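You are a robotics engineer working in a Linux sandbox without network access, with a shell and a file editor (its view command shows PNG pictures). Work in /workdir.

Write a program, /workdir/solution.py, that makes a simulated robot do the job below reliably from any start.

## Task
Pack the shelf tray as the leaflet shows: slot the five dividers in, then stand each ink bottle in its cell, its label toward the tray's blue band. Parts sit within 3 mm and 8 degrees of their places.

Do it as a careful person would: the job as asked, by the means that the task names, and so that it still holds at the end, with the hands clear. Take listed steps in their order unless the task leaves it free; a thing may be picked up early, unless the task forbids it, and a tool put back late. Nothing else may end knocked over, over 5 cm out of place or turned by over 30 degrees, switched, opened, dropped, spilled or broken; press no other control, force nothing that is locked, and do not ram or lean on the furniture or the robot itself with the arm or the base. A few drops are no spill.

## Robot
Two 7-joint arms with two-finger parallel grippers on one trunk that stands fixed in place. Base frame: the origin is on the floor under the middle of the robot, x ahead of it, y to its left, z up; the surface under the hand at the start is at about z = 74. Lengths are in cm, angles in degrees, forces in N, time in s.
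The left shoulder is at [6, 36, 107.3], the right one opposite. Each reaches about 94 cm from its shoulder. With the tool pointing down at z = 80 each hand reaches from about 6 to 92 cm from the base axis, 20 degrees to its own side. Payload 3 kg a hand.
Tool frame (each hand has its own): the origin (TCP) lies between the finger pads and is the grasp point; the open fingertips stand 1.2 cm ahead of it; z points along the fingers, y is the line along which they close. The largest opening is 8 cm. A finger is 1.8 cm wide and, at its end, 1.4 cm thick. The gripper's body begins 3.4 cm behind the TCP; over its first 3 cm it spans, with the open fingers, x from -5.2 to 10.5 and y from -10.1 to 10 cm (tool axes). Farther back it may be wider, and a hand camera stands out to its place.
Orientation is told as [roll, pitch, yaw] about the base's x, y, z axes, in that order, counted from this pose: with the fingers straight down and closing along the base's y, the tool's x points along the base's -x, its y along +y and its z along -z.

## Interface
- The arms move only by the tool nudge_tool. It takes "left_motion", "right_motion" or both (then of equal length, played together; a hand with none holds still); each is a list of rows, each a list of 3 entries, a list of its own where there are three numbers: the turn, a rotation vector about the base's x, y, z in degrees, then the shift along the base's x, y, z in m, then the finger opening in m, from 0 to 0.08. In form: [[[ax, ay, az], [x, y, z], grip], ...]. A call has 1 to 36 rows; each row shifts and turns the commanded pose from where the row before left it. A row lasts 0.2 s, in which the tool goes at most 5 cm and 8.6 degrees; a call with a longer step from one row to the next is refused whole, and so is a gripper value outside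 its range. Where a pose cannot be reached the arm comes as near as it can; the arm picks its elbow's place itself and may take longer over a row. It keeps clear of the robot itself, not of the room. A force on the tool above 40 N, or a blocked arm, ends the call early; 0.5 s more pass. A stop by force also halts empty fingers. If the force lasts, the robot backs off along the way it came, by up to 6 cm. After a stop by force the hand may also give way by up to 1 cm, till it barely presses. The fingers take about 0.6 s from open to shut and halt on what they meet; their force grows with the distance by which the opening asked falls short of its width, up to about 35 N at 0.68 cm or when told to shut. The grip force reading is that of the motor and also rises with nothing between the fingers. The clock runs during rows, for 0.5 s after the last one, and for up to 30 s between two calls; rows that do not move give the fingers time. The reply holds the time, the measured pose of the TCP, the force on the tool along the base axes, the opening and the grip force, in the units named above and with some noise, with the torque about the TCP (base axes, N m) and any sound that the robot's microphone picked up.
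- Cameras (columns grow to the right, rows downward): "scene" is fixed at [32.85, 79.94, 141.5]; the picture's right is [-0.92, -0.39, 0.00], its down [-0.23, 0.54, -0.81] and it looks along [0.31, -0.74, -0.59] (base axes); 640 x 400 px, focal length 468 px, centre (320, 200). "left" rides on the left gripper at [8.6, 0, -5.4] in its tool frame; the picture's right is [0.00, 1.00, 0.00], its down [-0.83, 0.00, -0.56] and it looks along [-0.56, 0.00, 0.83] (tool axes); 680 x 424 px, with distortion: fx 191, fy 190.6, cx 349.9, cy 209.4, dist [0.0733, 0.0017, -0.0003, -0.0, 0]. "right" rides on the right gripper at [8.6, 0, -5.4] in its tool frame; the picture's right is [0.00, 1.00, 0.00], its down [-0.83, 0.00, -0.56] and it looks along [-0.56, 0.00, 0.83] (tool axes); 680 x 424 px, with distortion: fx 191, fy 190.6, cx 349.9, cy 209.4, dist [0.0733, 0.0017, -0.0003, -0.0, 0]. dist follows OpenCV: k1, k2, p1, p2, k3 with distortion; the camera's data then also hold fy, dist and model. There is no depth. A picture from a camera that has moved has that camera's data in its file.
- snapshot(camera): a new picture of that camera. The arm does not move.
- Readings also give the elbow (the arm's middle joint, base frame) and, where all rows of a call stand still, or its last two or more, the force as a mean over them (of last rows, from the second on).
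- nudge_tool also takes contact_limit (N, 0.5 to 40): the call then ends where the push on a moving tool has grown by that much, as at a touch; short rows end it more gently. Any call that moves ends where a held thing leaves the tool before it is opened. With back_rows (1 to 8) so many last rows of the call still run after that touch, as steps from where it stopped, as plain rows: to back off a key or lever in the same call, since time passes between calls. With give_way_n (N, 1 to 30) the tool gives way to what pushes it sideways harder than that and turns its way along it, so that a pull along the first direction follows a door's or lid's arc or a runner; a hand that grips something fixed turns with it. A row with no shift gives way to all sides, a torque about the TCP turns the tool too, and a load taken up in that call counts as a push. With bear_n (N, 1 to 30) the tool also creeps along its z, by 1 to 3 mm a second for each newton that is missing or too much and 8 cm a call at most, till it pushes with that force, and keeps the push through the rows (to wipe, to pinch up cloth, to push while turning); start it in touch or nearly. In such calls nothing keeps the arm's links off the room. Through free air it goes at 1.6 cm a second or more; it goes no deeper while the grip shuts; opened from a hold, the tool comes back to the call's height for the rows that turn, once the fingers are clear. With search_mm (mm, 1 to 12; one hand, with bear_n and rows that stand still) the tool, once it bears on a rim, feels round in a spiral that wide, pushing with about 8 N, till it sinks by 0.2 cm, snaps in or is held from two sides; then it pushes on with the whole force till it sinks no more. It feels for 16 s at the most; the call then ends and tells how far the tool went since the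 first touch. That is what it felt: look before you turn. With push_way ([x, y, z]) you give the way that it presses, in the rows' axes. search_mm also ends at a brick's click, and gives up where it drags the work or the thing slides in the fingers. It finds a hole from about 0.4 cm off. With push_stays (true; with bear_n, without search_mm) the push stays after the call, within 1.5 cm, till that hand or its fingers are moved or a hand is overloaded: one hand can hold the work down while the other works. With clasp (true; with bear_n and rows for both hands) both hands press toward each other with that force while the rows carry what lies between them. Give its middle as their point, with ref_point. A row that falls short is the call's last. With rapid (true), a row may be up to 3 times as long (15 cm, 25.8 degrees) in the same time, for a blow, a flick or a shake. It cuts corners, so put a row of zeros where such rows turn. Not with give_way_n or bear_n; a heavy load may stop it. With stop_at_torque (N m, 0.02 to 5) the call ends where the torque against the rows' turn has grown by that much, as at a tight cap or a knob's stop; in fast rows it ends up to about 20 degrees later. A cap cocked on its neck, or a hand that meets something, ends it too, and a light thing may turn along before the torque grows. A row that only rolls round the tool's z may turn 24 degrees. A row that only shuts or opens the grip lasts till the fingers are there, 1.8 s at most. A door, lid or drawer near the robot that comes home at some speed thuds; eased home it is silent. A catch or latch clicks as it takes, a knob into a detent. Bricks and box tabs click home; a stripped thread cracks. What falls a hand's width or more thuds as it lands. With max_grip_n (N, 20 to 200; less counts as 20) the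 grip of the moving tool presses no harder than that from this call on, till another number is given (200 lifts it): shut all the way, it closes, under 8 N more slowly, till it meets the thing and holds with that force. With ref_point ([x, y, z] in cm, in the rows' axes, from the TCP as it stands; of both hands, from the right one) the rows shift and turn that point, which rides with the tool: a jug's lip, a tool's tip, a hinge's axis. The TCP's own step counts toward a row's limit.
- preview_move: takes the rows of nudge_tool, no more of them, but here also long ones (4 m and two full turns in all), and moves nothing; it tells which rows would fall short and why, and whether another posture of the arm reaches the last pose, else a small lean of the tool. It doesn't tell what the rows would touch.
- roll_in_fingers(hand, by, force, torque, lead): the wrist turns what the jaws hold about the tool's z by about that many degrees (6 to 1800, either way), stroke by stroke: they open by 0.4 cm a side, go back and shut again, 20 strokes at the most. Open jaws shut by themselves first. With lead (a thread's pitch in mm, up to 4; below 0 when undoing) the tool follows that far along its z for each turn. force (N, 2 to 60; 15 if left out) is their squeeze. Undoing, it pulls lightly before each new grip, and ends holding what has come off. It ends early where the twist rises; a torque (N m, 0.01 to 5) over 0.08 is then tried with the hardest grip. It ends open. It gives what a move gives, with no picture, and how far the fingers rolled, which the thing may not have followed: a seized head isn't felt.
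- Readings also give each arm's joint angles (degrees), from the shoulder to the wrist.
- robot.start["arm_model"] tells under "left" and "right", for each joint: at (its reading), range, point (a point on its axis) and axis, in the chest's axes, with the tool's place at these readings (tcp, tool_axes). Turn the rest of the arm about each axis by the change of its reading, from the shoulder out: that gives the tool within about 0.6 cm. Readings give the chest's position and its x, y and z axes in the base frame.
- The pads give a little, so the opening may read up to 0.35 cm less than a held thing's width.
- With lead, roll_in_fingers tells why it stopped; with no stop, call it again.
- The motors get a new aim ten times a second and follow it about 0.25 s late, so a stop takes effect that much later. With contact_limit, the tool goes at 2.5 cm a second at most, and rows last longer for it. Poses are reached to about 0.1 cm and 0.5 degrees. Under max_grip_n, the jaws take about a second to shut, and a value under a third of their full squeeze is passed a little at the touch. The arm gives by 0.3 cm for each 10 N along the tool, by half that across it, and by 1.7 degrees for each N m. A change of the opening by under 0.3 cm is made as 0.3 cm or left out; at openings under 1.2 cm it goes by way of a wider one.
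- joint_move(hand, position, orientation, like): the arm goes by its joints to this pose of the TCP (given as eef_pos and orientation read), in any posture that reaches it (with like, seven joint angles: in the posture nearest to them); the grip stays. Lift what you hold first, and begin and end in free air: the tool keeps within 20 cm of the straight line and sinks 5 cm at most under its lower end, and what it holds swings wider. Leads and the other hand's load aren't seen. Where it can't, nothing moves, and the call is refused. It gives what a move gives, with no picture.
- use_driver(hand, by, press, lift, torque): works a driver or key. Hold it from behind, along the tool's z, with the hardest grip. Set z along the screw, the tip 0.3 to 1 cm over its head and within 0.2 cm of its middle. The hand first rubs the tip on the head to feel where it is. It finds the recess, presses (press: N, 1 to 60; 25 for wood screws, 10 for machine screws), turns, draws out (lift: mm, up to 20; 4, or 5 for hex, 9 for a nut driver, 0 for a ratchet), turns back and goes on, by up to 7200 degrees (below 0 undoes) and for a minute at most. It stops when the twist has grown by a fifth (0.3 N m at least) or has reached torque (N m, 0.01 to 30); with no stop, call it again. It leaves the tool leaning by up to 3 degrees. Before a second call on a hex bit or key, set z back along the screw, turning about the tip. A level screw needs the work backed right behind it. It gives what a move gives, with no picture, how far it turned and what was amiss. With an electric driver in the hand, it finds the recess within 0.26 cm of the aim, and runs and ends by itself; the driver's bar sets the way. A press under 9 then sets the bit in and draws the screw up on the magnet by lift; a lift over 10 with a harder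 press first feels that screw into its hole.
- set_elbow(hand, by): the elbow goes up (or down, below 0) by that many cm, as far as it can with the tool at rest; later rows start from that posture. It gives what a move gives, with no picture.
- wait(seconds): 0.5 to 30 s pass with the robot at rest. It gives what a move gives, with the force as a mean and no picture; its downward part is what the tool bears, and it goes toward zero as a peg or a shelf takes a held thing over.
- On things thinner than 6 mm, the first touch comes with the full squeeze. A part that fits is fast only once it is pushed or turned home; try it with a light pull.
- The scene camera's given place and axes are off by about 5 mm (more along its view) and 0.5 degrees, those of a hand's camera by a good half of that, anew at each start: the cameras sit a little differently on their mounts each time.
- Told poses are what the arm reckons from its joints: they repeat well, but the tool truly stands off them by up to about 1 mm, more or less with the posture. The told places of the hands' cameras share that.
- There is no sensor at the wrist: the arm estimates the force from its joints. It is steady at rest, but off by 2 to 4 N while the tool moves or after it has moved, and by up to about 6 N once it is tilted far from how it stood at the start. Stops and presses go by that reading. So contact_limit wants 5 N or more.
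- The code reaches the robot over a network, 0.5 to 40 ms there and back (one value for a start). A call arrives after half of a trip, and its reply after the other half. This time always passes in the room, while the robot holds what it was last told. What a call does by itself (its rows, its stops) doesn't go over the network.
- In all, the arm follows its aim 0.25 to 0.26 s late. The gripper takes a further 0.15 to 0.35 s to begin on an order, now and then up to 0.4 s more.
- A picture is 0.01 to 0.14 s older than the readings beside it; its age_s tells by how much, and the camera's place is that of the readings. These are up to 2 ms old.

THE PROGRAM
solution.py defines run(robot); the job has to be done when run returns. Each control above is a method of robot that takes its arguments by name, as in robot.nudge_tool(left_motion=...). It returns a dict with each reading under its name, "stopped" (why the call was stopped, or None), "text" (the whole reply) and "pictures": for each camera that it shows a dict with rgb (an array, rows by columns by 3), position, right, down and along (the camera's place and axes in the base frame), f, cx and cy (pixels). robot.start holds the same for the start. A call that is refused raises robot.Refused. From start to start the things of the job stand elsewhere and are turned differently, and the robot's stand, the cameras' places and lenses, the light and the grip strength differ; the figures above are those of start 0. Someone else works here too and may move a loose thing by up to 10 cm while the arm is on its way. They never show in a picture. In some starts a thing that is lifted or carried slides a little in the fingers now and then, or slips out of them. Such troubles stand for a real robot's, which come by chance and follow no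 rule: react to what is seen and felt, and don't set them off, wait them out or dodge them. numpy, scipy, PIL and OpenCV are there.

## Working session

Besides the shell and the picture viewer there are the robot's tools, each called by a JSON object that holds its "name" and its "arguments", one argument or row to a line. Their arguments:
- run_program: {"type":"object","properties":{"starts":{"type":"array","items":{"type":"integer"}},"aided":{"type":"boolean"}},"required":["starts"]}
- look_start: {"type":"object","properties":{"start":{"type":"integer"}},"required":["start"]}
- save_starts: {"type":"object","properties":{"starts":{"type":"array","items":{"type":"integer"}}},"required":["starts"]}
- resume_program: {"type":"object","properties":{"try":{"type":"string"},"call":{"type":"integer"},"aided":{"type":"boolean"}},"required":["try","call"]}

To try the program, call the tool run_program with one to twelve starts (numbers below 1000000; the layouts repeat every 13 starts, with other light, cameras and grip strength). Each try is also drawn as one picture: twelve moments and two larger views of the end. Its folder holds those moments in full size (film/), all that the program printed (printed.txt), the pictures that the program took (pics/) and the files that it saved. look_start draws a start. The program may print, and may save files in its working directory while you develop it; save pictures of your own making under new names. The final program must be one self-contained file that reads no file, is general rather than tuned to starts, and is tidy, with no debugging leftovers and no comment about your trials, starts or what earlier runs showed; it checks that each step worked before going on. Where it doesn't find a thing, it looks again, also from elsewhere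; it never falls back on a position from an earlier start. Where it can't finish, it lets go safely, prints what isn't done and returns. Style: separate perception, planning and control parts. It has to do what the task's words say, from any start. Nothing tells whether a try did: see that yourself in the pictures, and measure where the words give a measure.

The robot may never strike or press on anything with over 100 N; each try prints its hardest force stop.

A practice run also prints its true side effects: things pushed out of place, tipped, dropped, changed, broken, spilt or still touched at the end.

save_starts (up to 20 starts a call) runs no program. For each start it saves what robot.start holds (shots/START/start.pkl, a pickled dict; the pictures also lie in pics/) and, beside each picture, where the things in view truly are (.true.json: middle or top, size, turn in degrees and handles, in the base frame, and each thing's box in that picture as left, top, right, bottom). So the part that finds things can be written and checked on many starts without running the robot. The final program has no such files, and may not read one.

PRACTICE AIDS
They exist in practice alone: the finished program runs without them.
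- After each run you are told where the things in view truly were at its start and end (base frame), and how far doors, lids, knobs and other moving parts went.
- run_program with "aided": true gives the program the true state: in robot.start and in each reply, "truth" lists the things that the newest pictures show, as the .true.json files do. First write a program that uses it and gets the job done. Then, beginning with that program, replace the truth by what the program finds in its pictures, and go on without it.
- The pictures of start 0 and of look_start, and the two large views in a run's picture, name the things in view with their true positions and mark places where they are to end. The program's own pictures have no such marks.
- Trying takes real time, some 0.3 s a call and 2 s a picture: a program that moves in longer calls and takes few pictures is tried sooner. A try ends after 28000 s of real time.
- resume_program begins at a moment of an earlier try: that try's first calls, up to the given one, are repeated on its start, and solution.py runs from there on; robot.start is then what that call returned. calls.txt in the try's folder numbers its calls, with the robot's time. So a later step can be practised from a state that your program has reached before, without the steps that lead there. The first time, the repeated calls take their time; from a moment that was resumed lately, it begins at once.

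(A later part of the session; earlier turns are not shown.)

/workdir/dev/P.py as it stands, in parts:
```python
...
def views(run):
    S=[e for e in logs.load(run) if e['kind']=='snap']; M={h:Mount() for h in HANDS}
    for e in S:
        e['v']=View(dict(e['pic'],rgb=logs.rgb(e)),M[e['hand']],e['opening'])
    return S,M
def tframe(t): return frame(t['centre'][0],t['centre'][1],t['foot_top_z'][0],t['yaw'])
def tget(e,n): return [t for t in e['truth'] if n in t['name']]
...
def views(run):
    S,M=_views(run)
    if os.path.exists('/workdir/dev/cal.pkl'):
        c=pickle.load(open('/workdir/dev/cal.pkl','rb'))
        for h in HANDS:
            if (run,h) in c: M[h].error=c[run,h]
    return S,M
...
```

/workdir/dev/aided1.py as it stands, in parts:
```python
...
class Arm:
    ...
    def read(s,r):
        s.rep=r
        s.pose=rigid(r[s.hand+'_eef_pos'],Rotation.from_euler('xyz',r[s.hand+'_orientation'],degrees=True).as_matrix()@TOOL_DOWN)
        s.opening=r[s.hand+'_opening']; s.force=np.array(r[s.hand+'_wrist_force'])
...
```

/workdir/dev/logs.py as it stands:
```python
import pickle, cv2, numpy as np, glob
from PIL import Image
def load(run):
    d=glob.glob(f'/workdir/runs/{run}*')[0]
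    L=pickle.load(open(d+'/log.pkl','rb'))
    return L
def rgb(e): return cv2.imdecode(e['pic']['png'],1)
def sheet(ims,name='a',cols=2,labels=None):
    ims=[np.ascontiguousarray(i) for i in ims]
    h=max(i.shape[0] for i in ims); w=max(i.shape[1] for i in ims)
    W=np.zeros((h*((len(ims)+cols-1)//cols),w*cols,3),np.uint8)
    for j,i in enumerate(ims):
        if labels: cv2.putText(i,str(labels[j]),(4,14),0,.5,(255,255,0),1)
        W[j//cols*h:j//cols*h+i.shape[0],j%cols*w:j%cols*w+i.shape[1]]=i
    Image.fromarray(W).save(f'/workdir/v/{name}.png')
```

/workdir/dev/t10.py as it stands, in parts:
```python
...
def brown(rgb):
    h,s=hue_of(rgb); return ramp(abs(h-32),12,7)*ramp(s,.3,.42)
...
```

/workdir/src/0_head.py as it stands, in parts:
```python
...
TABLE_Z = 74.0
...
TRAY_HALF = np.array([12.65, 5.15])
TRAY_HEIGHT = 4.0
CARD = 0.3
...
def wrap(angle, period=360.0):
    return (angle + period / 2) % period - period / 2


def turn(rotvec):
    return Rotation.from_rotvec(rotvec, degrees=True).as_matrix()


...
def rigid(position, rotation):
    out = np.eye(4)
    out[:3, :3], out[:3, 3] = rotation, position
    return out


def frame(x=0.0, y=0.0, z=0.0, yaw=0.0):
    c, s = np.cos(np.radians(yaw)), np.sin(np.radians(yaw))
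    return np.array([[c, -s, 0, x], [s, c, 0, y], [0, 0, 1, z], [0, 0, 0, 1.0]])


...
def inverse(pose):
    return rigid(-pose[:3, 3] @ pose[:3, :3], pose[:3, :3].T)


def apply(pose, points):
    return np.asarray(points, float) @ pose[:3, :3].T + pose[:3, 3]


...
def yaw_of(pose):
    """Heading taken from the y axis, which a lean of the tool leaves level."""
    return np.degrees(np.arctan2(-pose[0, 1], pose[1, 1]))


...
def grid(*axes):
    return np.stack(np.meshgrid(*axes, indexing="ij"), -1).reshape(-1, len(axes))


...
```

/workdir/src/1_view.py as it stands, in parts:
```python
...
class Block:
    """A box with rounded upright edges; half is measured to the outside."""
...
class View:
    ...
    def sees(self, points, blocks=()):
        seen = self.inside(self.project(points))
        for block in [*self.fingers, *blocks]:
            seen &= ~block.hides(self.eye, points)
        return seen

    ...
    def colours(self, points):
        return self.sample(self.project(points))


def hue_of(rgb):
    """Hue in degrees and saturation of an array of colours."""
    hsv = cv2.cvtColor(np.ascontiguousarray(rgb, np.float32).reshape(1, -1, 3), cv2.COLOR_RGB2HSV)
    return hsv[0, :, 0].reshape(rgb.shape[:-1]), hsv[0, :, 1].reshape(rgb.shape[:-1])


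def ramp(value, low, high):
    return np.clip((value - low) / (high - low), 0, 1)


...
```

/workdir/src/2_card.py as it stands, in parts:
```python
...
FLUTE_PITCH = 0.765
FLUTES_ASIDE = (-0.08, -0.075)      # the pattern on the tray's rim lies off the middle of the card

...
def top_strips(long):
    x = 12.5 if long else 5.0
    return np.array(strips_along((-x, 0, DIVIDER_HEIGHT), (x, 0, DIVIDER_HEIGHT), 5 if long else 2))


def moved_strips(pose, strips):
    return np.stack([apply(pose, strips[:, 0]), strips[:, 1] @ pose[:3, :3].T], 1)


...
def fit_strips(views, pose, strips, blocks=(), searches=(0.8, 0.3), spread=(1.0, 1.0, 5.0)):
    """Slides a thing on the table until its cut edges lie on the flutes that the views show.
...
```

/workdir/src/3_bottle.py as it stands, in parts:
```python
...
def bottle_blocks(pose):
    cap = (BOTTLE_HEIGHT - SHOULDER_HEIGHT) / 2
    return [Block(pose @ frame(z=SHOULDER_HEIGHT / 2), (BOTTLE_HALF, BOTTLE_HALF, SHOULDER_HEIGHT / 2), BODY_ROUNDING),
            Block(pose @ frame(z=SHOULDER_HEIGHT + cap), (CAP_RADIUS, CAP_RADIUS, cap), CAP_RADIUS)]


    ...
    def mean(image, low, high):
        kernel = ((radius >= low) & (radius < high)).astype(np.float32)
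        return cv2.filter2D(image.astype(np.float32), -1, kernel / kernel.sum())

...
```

View /workdir/v/a.png

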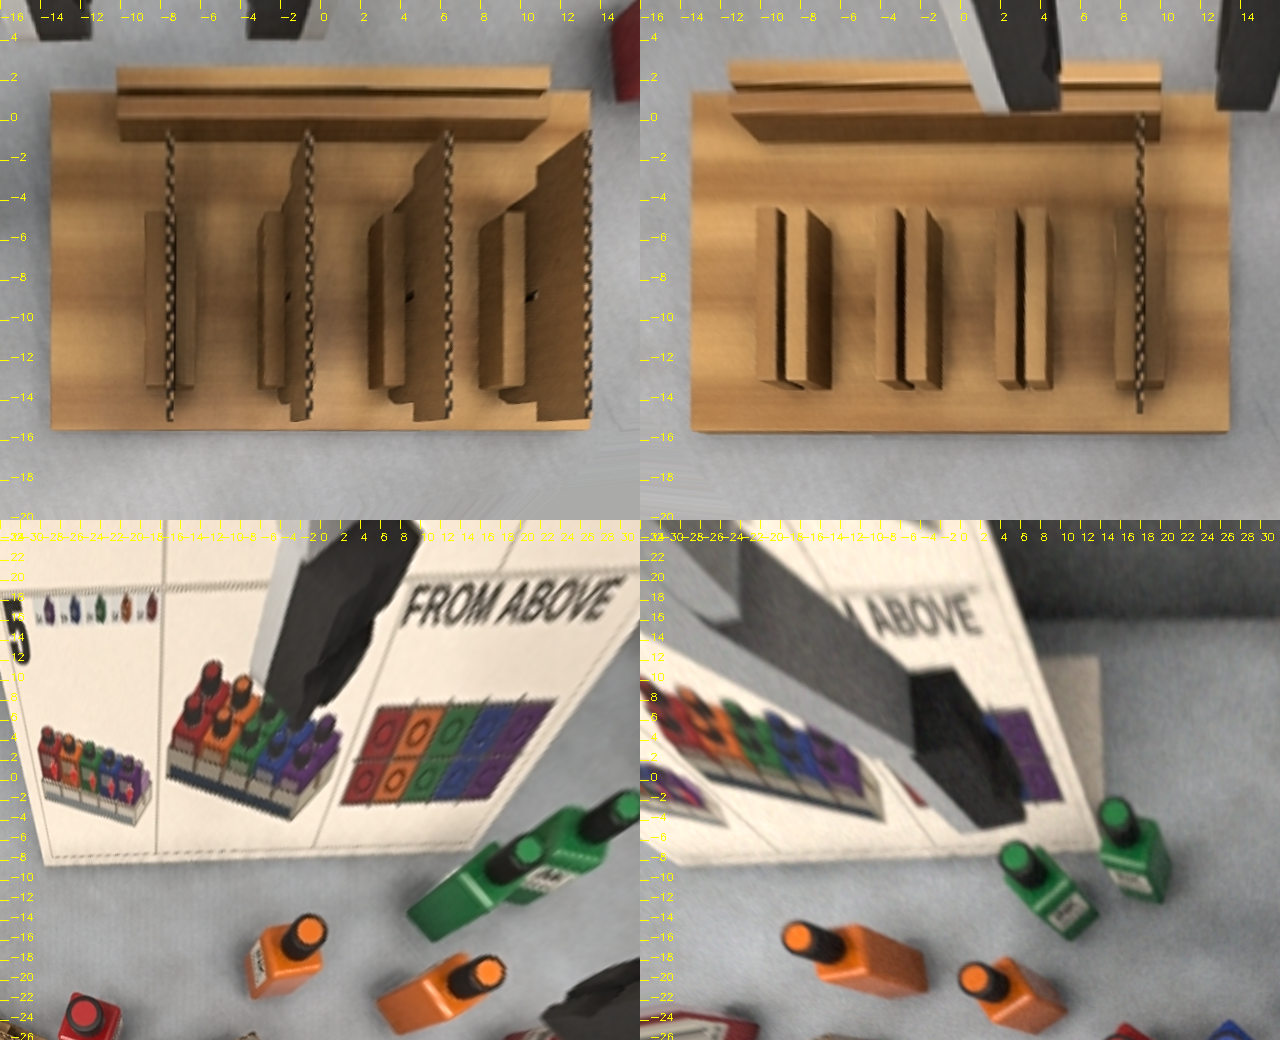

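```bash
cd /workdir && cat > src/4_table.py <<'E'


# ======================================================================================
# Perception: where things are on the table
# ======================================================================================

MAP_STEP = 0.25
MAP_X, MAP_Y = np.arange(24, 110, MAP_STEP), np.arange(-62, 66, MAP_STEP)

# Rack frame: origin on the table under the long divider's slot, x along that slot.
RACK_THICKNESS, RAIL_HEIGHT = 0.8, 2.6
RACK_MIDDLE, RACK_HALF = (0.0, -7.0), (13.5, 8.5)
RACK_SLOTS = [frame(z=RACK_THICKNESS)] + [frame(x, -9.5, RACK_THICKNESS, 90) for x in (-7.5, -2.0, 3.5, 9.0)]

# Leaflet frame: origin in the middle of its front foot, y toward its back.
LEAFLET_HALF, LEAFLET_LEAN, LEAFLET_LENGTH = 21.2, 20.0, 30.0


def brownness(rgb):
    hue, saturation = hue_of(rgb)
    return ramp(np.abs(hue - 33), 12, 7) * ramp(saturation, 0.3, 0.42)


def paperness(rgb):
    return ramp((rgb[..., 0] - rgb[..., 2]) / (rgb[..., 0] + 0.05), 0.04, 0.09) * ramp(hue_of(rgb)[1], 0.35, 0.28)


def thin_lines(rgb):
    """Thin dark brown lines on a pale ground, as the tray's rim looks from afar."""
    blue = np.log(cv2.GaussianBlur(rgb[..., 2], (0, 0), 0.6) + 0.05)
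    groove = cv2.morphologyEx(blue, cv2.MORPH_BLACKHAT, np.ones((5, 5)))
    warm = ramp((rgb[..., 0] - rgb[..., 2]) / (rgb[..., 0] + 0.05), 0.05, 0.2)
    return ramp(groove, 0.02, 0.2) * warm * ramp(cv2.blur(brownness(rgb), (11, 11)), 0.8, 0.5)


def table_map(views, height, feature):
    """A feature of the pictures, laid on a level plane over the table and averaged over the views."""
    plane = grid(MAP_X, MAP_Y, [TABLE_Z + height]).reshape(len(MAP_X), len(MAP_Y), 3)
    total, weights = 0.0, 0.02
    for view in views:
        distance = np.linalg.norm(plane - view.eye, axis=-1)
        steep = (view.eye[2] - TABLE_Z - height) / distance
        seen = np.repeat(np.repeat(view.sees(plane[::4, ::4]), 4, 0), 4, 1)[:len(MAP_X), :len(MAP_Y)]
        weight = seen * steep * (steep > 0.35) * np.minimum(1, 25 / distance) ** 2
        total, weights = total + weight * feature(view.colours(plane)), weights + weight
    return (total / weights).astype(np.float32)


def best_places(image, plus, minus, yaws, count=3):
    """Poses at which a map is high on one set of points and low on another, the best first, with scores."""
    size = int(np.linalg.norm(np.vstack([plus, minus]), axis=1).max() / MAP_STEP) + 2
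    best, best_yaw = np.full(image.shape, -1.0), np.zeros(image.shape)
    for yaw in yaws:
        kernel = np.zeros((2 * size + 1, 2 * size + 1), np.float32)
        for points, sign in ((plus, 1), (minus, -1)):
            cells = np.rint(points @ frame(yaw=yaw)[:2, :2].T / MAP_STEP).astype(int) + size
            np.add.at(kernel, tuple(cells.T), sign / len(points))
        score = cv2.filter2D(image, -1, cv2.GaussianBlur(kernel, (0, 0), 0.8), borderType=cv2.BORDER_CONSTANT)
        best_yaw[score > best] = yaw
        best = np.maximum(best, score)
    peaks = sorted(np.argwhere(best == ndimage.maximum_filter(best, 13)).tolist(), key=lambda p: -best[tuple(p)])
    return [(frame(MAP_X[i], MAP_Y[j], TABLE_Z, best_yaw[i, j]), best[i, j]) for i, j in peaks[:count]]


def rectangle(half_x, half_y):
    """Points round a rectangle, as many on a short side as on a long one."""
    steps = np.linspace(-1, 1, 80)
    return np.vstack([grid(steps * half_x, (-half_y, half_y)), grid((-half_x, half_x), steps[::2] * half_y)])


def tray_guesses(views):
    half = TRAY_HALF - CARD / 2
    flanks = np.vstack([rectangle(*half + 0.9), rectangle(*half + 1.2), rectangle(*half - 0.9)])
    lines = np.sqrt(table_map(views, TRAY_HEIGHT, thin_lines))
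    return best_places(lines, rectangle(*half), flanks, np.arange(0, 180, 2))


def band_evidence(view, tray, blocks=()):
    """Above 0 where the picture shows the blue band on the tray's -y wall or none on the other."""
    evidence = 0.0
    for sign, pose in ((1, tray), (-1, tray @ frame(yaw=180))):
        points = apply(pose, grid(np.linspace(-10, 10, 21), (-TRAY_HALF[1],), (0.8, 1.2, 1.6)))
        rays = view.eye - points
        weight = view.sees(points, blocks) * ramp(rays @ -pose[:3, 1] / np.linalg.norm(rays, axis=1), 0.15, 0.4)
        rgb = view.colours(points)
        blue = ramp((rgb[:, 2] - rgb[:, 0]) / (rgb[:, 2] + 0.05), 0.1, 0.3)
        evidence += sign * (weight * (blue - 0.3)).mean()
    return evidence


def rack_guess(brown):
    """The rack's pose, but for a half turn about its middle, with a score."""
    half = np.array(RACK_HALF)
    board = np.vstack([rectangle(*half - inset) for inset in (0.5, 1.0, 2.0, 5.0)])
    around = np.vstack([rectangle(*half + outset) for outset in (0.5, 1.0, 2.0)])
    return best_places(brown, board, around, np.arange(0, 180, 2), 1)[0]


def rack_strips():
    return np.vstack([moved_strips(slot, top_strips(k == 0)) for k, slot in enumerate(RACK_SLOTS)])


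def fit_rack(views, middle, blocks=()):
    fits = [fit_strips(views, middle @ frame(yaw=yaw) @ inverse(frame(*RACK_MIDDLE)), rack_strips(), blocks, (1.4, 0.6, 0.3))
            for yaw in (0, 180)]
    return max(fits, key=lambda fit: fit[1])[:2]


def leaflet_blocks(views):
    across = np.linspace(-1, 1, 60) * (LEAFLET_HALF - 0.5)
    beside = grid((-LEAFLET_HALF - 1, LEAFLET_HALF + 1), np.linspace(0, 2, 10))
    pose, score = best_places(table_map(views, 0, paperness), grid(across, (0.4, 0.8, 1.5, 3)),
                              np.vstack([grid(across, (-0.4, -0.8, -1.5)), beside]), np.arange(-130, -49, 2), 1)[0]
    slab = pose @ rigid([0, 0, 0], turn([-LEAFLET_LEAN, 0, 0])) @ frame(0, 4, LEAFLET_LENGTH / 2)
    return [Block(slab, (LEAFLET_HALF + 1, 4, LEAFLET_LENGTH / 2))] if score > 0.3 else []


def carton_blocks(brown, rack):
    """Large brown things other than the rack."""
    places = grid(MAP_X, MAP_Y, [TABLE_Z])
    away = Block(rack @ frame(*RACK_MIDDLE), (*RACK_HALF, 1)).distance(places).reshape(brown.shape) > 10
    labels, count = ndimage.label(ndimage.binary_opening((brown > 0.6) & away, np.ones((17, 17))))
    blocks = []
    for k in range(1, count + 1):
        middle, size, angle = cv2.minAreaRect(places[labels.ravel() == k, :2].astype(np.float32))
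        blocks.append(Block(frame(*middle, TABLE_Z + 6, angle), (size[0] / 2 + 1, size[1] / 2 + 1, 6)))
    return blocks
E
cd dev && cat > t12.py <<'E'
from P import *
import time
for run in ['005','006_start3','006_start4','006_start8','006_start12']:
    S,M=views(run); E={h:m.error for h,m in M.items()}
    for m in M.values(): m.error=np.eye(4)
    V=[e['v'] for e in S[:15] if e['tag'] in('start','survey')]
    T=tframe(tget(S[0],'tray')[0]); L=tframe([t for e in S for t in tget(e,'long')][0])
    t0=time.process_time()
    G=tray_guesses(V); print(run,[((p-T)[:2,3].round(1),round(wrap(yaw_of(p)-yaw_of(T),180),1),round(s,2)) for p,s in G],round(time.process_time()-t0,1))
    print('   few',[[((p-T)[:2,3].round(1),round(wrap(yaw_of(p)-yaw_of(T),180),1),round(s,2)) for p,s in tray_guesses(W)[:2]] for W in (V[:2],[S[7]['v']],[S[min(len(S)-1,66)]['v']])])
    print('   band',np.array([band_evidence(e['v'],T) for e in S[:15]]).round(2))
    br=table_map(V,.8,brownness); m,s=rack_guess(br)
    for h in M: M[h].error=E[h]
    for W in ([S[10]['v']],[S[15]['v']]):
        r,q=fit_rack(W,m); print('   rack',round(s,2),(inverse(L)@r)[:2,3],round(wrap(yaw_of(r)-yaw_of(L)),1),round(q,2),'guess',(inverse(L)@m)[:2,3])
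    print('   leaflet',[(b.pose[:3,3].round(1),round(yaw_of(b.pose))) for b in leaflet_blocks(V)],'carton',[(b.pose[:2,3].round(),np.round(b.half)) for b in carton_blocks(br,L)],round(time.process_time()-t0,1))
E
python t12.py | sed 's/np.float64//g; s/array//g'
```

```text
005 [(([-0. , -0.1]), (-1.0), (0.26)), (([-0.3,  2.4]), (-1.0), (0.24)), (([ 0.2, -2.6]), (-1.0), (0.2))] 1.1
   few [[(([ 9.2, 24.2]), (11.0), (0.19)), (([6.5, 7.9]), (89.0), (0.17))], [(([ 0.2, -3.1]), (1.0), (0.33)), (([-0.3,  1.2]), (1.0), (0.31))], [(([0.7, 0.2]), (-1.0), (0.24)), (([-9.5,  2.4]), (-1.0), (0.2))]]
   band [-0.04 -0.18 -0.3   0.    0.    0.    0.    0.    0.   -0.15  0.    0.    0.    0.    0.  ]
   rack 0.78 [-0.089 -0.035] -0.3 1.0 guess [ 0.144 -6.513]
   rack 0.78 [-0.025 -0.087] -0.5 0.92 guess [ 0.144 -6.513]
   leaflet [(([96.9,  0.5, 86.7]), -90)] carton [(([102., -45.]), ([10.,  9.,  6.]))] 5.1
006_start3 [(([-0.3, -0.2]), (-1.0), (0.34)), (([-0.3, -2.7]), (-1.0), (0.27)), (([-0.3,  2.6]), (-1.0), (0.27))] 1.0
   few [[(([-0.3, -0.5]), (-1.0), (0.22)), (([-4.8, 31.8]), (-29.0), (0.17))], [(([ 0.2, -3.4]), (1.0), (0.33)), (([0.2, 0.8]), (-1.0), (0.32))], [(([ 0.2, -0.5]), (-1.0), (0.14)), (([  0.7, -10.2]), (5.0), (0.14))]]
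   band [-0.09 -0.08 -0.05  0.    0.   -0.2   0.    0.    0.   -0.1  -0.04  0.    0.    0.    0.  ]
   rack 0.9 [-0.065 -0.155] -0.1 0.92 guess [ 0.3   -7.086]
   rack 0.9 [-0.091 -0.148] -0.1 1.0 guess [ 0.3   -7.086]
   leaflet [(([108.4,   5.9,  86.7]), -92)] carton [(([107., -56.]), ([5., 4., 6.]))] 5.2
006_start4 [(([-0.2, -0.3]), (-1.0), (0.31)), (([ 0.2, -3.8]), (1.0), (0.24)), (([-0.8,  1.9]), (-1.0), (0.23))] 1.0
   few [[(([ 0.2, -3.8]), (1.0), (0.25)), (([-0.2, -0.8]), (1.0), (0.24))], [(([ 0.2, -3.4]), (-1.0), (0.25)), (([-0.5,  1.9]), (-1.0), (0.24))], [(([ 0.2, -0.3]), (1.0), (0.3)), (([ 0.8, -3.6]), (1.0), (0.24))]]
   band [ 0.08  0.02  0.26  0.    0.    0.    0.    0.    0.    0.17  0.   -0.05  0.    0.    0.  ]
   rack 0.64 [-0.149  0.04 ] -0.3 1.0 guess [-0.187 -7.557]
   rack 0.64 [-0.184 -0.   ] -0.3 1.0 guess [-0.187 -7.557]
   leaflet [(([103.9,   6.8,  86.7]), -90)] carton [(([105., -34.]), ([5., 6., 6.])), (([105., -44.]), ([6., 5., 6.]))] 5.6
006_start8 [(([-0. ,  0.3]), (0.0), (0.35)), (([-4.5,  9. ]), (0.0), (0.2)), (([-0.5, 11. ]), (0.0), (0.17))] 1.3
   few [[(([0.5, 0.5]), (0.0), (0.31)), (([-3.8, -1.5]), (0.0), (0.26))], [(([-3.3, -3. ]), (0.0), (0.24)), (([-3.8,  7.8]), (0.0), (0.23))], [(([9.2, 4.3]), (-2.0), (0.19)), (([-3.8, -2. ]), (0.0), (0.18))]]
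   band [-0.16  0.28  0.2   0.11  0.26  0.   -0.    0.    0.02 -0.2   0.04  0.    0.    0.    0.  ]
   rack 0.91 [-0.042 -0.124] -0.1 1.0 guess [ 0.416 -7.204]
   rack 0.91 [-0.056 -0.112] -0.2 1.0 guess [ 0.416 -7.204]
   leaflet [(([100.9,   7.1,  86.7]), -88)] carton [(([104., -47.]), ([9., 7., 6.]))] 5.2
006_start12 [(([ 0. , -0.3]), (-2.0), (0.31)), (([-10.2,   2.2]), (-90.0), (0.19)), (([ 1.5, -2.8]), (-2.0), (0.18))] 0.9
   few [[(([ 0. , -0.3]), (-2.0), (0.28)), (([ 1.5, -3. ]), (-2.0), (0.2))], [(([ 0. , -0.3]), (0.0), (0.43)), (([ 1.2, -2.3]), (0.0), (0.4))], [(([ 5.5, -9. ]), (2.0), (0.22)), (([4.8, 2. ]), (4.0), (0.2))]]
   band [ 0.    0.15  0.3   0.17  0.   -0.05  0.    0.02  0.    0.    0.   -0.03  0.    0.    0.01]
   rack 0.92 [ 0.01  -0.203] 0.0 1.0 guess [ 0.347 -7.148]
   rack 0.92 [-0.042 -0.225] 0.1 0.92 guess [ 0.347 -7.148]
   leaflet [(([97.1,  8.9, 86.7]), -92)] carton [(([102., -52.]), ([11.,  9.,  6.]))] 4.8
```

```bash
cd /workdir/dev && cat > t11.py <<'E'
from P import *
ims=[]
for run,I in (('005',(2,9)),('006_start3',(5,9)),('006_start8',(0,9,1,2))):
  S,M=views(run)
  T=tframe(tget(S[0],'tray')[0])
  for i in I:
    v=S[i]['v']; s=-1 if apply(inverse(T),v.eye)[1]<0 else 1
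    g=grid(np.arange(5,-1,-.05),[s*5.15],np.arange(-14,14,.05))[:,::-1].reshape(120,-1,3)
    c=v.colours(apply(T,g)); ims.append(np.clip(c*170,0,255).astype(np.uint8)); print(run,i,s,c[:,100:460].mean(1)[20:100:8].round(2).tolist())
logs.sheet(ims,'a',2)
E
python t11.py | cut -c1-330 | sed 's/\(\.[0-9][0-9]\)[0-9]*/\1/g'
```

```text
005 2 -1 [[1.08, 0.98, 0.85], [0.87, 0.77, 0.67], [0.79, 0.74, 0.67], [0.75, 0.73, 0.68], [0.73, 0.70, 0.66], [0.69
005 9 -1 [[0.74, 0.66, 0.57], [0.72, 0.67, 0.61], [0.70, 0.68, 0.62], [0.68, 0.66, 0.62], [0.63, 0.62, 0.61], [0.55
006_start3 5 -1 [[0.79, 0.69, 0.61], [0.86, 0.80, 0.73], [0.82, 0.79, 0.72], [0.80, 0.75, 0.69], [0.75, 0.73, 0.68], [0.60, 
006_start3 9 -1 [[0.93, 0.85, 0.75], [0.93, 0.87, 0.81], [0.91, 0.87, 0.81], [0.88, 0.85, 0.77], [0.86, 0.82, 0.77], [0.70
006_start8 0 -1 [[0.80, 0.73, 0.62], [0.88, 0.82, 0.75], [0.87, 0.82, 0.75], [0.85, 0.81, 0.75], [0.79, 0.77, 0.75], [0.61, 0.62
006_start8 9 -1 [[0.81, 0.73, 0.62], [0.89, 0.85, 0.75], [0.87, 0.83, 0.75], [0.86, 0.81, 0.75], [0.83, 0.81, 0.76], [0.
006_start8 1 1 [[0.79, 0.68, 0.56], [0.72, 0.62, 0.54], [0.64, 0.58, 0.52], [0.62, 0.56, 0.51], [0.61, 0.56, 0.50], [0.5
006_start8 2 1 [[0.87, 0.75, 0.62], [0.77, 0.68, 0.57], [0.72, 0.64, 0.57], [0.68, 0.63, 0.57], [0.68, 0.62, 0.57], [0.67
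```

View /workdir/v/a.png

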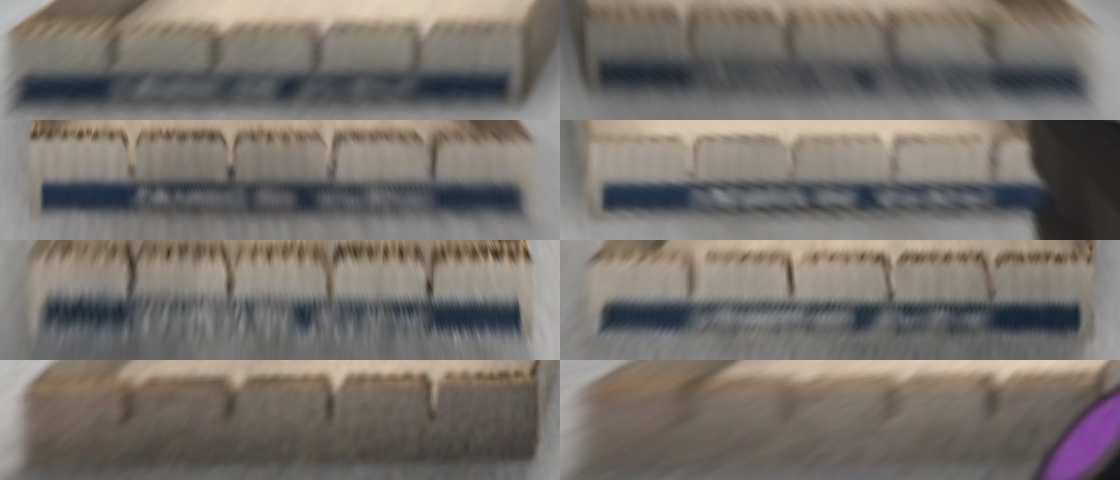

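```bash
cd /workdir && python - <<'E'
s=open('src/4_table.py').read()
s=s.replace("grid(np.linspace(-10, 10, 21), (-TRAY_HALF[1],), (0.8, 1.2, 1.6)))","grid((-11, -10, -9, -8.2, 8.2, 9, 10, 11), (-TRAY_HALF[1],), (0.9, 1.15, 1.4)))")
s=s.replace("""    return np.vstack([moved_strips(slot, top_strips(k == 0)) for k, slot in enumerate(RACK_SLOTS)])
""","""    return np.vstack([moved_strips(frame(*FLUTES_ASIDE) @ slot, top_strips(k == 0)) for k, slot in enumerate(RACK_SLOTS)])
""")
s=s.replace("ndimage.binary_opening((brown > 0.6) & away, np.ones((17, 17)))","ndimage.binary_opening((cv2.blur(brown, (17, 17)) > 0.5) & away, np.ones((17, 17)))")
s=s.replace("""    return np.vstack([grid(steps * half_x, (-half_y, half_y)), grid((-half_x, half_x), steps[::2] * half_y)])""","""    return np.vstack([grid(steps * half_x, (-half_y, half_y)), grid((-half_x, half_x), steps * half_y)])""")
open('src/4_table.py','w').write(s)
s=open('src/2_card.py').read()
s=s.replace("# the pattern on the tray's rim lies off the middle of the card","# the pattern lies off the middle of the card")
open('src/2_card.py','w').write(s)
E
cd dev; python t12.py | sed 's/np.float64//g; s/array//g' | grep -v few | cut -c1-200
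```

```text
005 [(([-0. , -0.1]), (-1.0), (0.25)), (([-0.3,  2.4]), (-1.0), (0.22)), (([6.5, 7.9]), (87.0), (0.19))] 1.3
   band [-0.04 -0.18 -0.3   0.    0.    0.    0.    0.    0.    0.08  0.    0.    0.    0.    0.  ]
   rack 0.81 [-0.009  0.04 ] -0.3 1.0 guess [ 0.144 -6.513]
   rack 0.81 [ 0.056 -0.012] -0.5 0.92 guess [ 0.144 -6.513]
   leaflet [(([96.9,  0.5, 86.7]), -90)] carton [(([102., -49.]), ([14.,  9.,  6.]))] 5.9
006_start3 [(([-0.3, -0.2]), (-1.0), (0.33)), (([-0.3, -2.7]), (-1.0), (0.23)), (([-0.3,  2.6]), (-1.0), (0.22))] 1.0
   band [ 0.47  0.56  0.35  0.    0.   -0.04  0.    0.2   0.    0.43  0.01  0.    0.    0.    0.  ]
   rack 0.9 [ 0.015 -0.08 ] -0.1 0.92 guess [ 0.3   -7.086]
   rack 0.9 [-0.011 -0.074] -0.1 1.0 guess [ 0.3   -7.086]
   leaflet [(([108.4,   5.9,  86.7]), -92)] carton [(([107., -55.]), ([6., 4., 6.]))] 5.8
006_start4 [(([-0.2, -0.3]), (-1.0), (0.29)), (([ 0.2, -3.8]), (1.0), (0.21)), (([-0.8,  1.9]), (-1.0), (0.2))] 1.0
   band [ 0.08  0.02  0.21  0.    0.    0.    0.    0.    0.    0.16  0.   -0.03  0.    0.    0.  ]
   rack 0.7 [-0.069  0.115] -0.3 1.0 guess [-0.066 -7.338]
   rack 0.7 [-0.103  0.074] -0.3 1.0 guess [-0.066 -7.338]
   leaflet [(([103.9,   6.8,  86.7]), -90)] carton [(([104., -40.]), ([11.,  6.,  6.]))] 5.1
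006_start8 [(([-0.3,  0.3]), (0.0), (0.34)), (([ 9.7, -3.4]), (-90.0), (0.2)), (([-3. , -1.2]), (0.0), (0.2))] 1.0
   band [-0.15  0.27  0.2   0.15  0.15  0.   -0.    0.    0.01 -0.12  0.29  0.    0.    0.    0.  ]
   rack 0.9 [ 0.038 -0.049] -0.1 1.0 guess [ 0.416 -7.204]
   rack 0.9 [ 0.024 -0.037] -0.2 1.0 guess [ 0.416 -7.204]
   leaflet [(([100.9,   7.1,  86.7]), -88)] carton [(([104., -46.]), ([12.,  7.,  6.]))] 5.3
006_start12 [(([ 0. , -0.3]), (-2.0), (0.32)), (([-10.2,   2.2]), (-90.0), (0.22)), (([ 3., 11.]), (-88.0), (0.19))] 1.0
   band [ 0.    0.12  0.3   0.17  0.   -0.02  0.    0.01  0.    0.    0.    0.33  0.    0.    0.  ]
   rack 0.91 [ 0.088 -0.128] 0.0 1.0 guess [ 0.347 -7.148]
   rack 0.91 [ 0.038 -0.15 ] 0.1 0.92 guess [ 0.347 -7.148]
   leaflet [(([97.1,  8.9, 86.7]), -92)] carton [(([102., -51.]), ([12.,  9.,  6.]))] 5.4
```

```bash
cd /workdir && python - <<'E'
s=open('src/4_table.py').read()
a=s.index("        points = apply(pose, grid((-11,"); b=s.index("    return evidence\n")
s=s[:a]+"""        ends = (-11, -10, -9, -8.2, 8.2, 9, 10, 11)
        points = apply(pose, grid(ends, (-TRAY_HALF[1],), np.arange(0.2, 2.7, 0.3))).reshape(len(ends), -1, 3)
        rays = view.eye - points[:, 3]
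        slant = rays @ -pose[:3, 1] / np.linalg.norm(rays, axis=1)
        rgb = view.colours(points)
        blue = ramp(((rgb[..., 2] - rgb[..., 0]) / (rgb[..., 2] + 0.05)).max(1), 0.14, 0.28)
        evidence += sign * (view.sees(points, blocks).all(1) * ramp(slant, 0.15, 0.4) * (blue - 0.35)).mean()
"""+s[b:]
open('src/4_table.py','w').write(s)
E
cd dev; cat > t13.py <<'E'
from P import *
for run in ['005','006_start3','006_start4','006_start8','006_start12']:
    S,M=views(run); T=tframe(tget(S[0],'tray')[0])
    B=[b for e in S[:15] for t in tget(e,'bottle') for b in bottle_blocks(tframe(t))]
    print('   band',np.array([band_evidence(e['v'],T,B) for e in S[:15]]).round(2))
E
python t13.py
```

```text
   band [-0.05  0.15  0.52  0.    0.    0.    0.    0.    0.    0.11  0.    0.    0.    0.    0.  ]
   band [0.65 0.65 0.32 0.   0.   0.64 0.   0.21 0.   0.41 0.12 0.   0.   0.   0.  ]
   band [0.08 0.02 0.17 0.   0.   0.   0.   0.   0.   0.18 0.   0.05 0.   0.   0.  ]
   band [0.3  0.32 0.12 0.17 0.17 0.   0.   0.   0.   0.65 0.32 0.   0.   0.   0.  ]
   band [0.   0.11 0.35 0.2  0.   0.01 0.   0.   0.   0.   0.   0.32 0.   0.   0.01]
```

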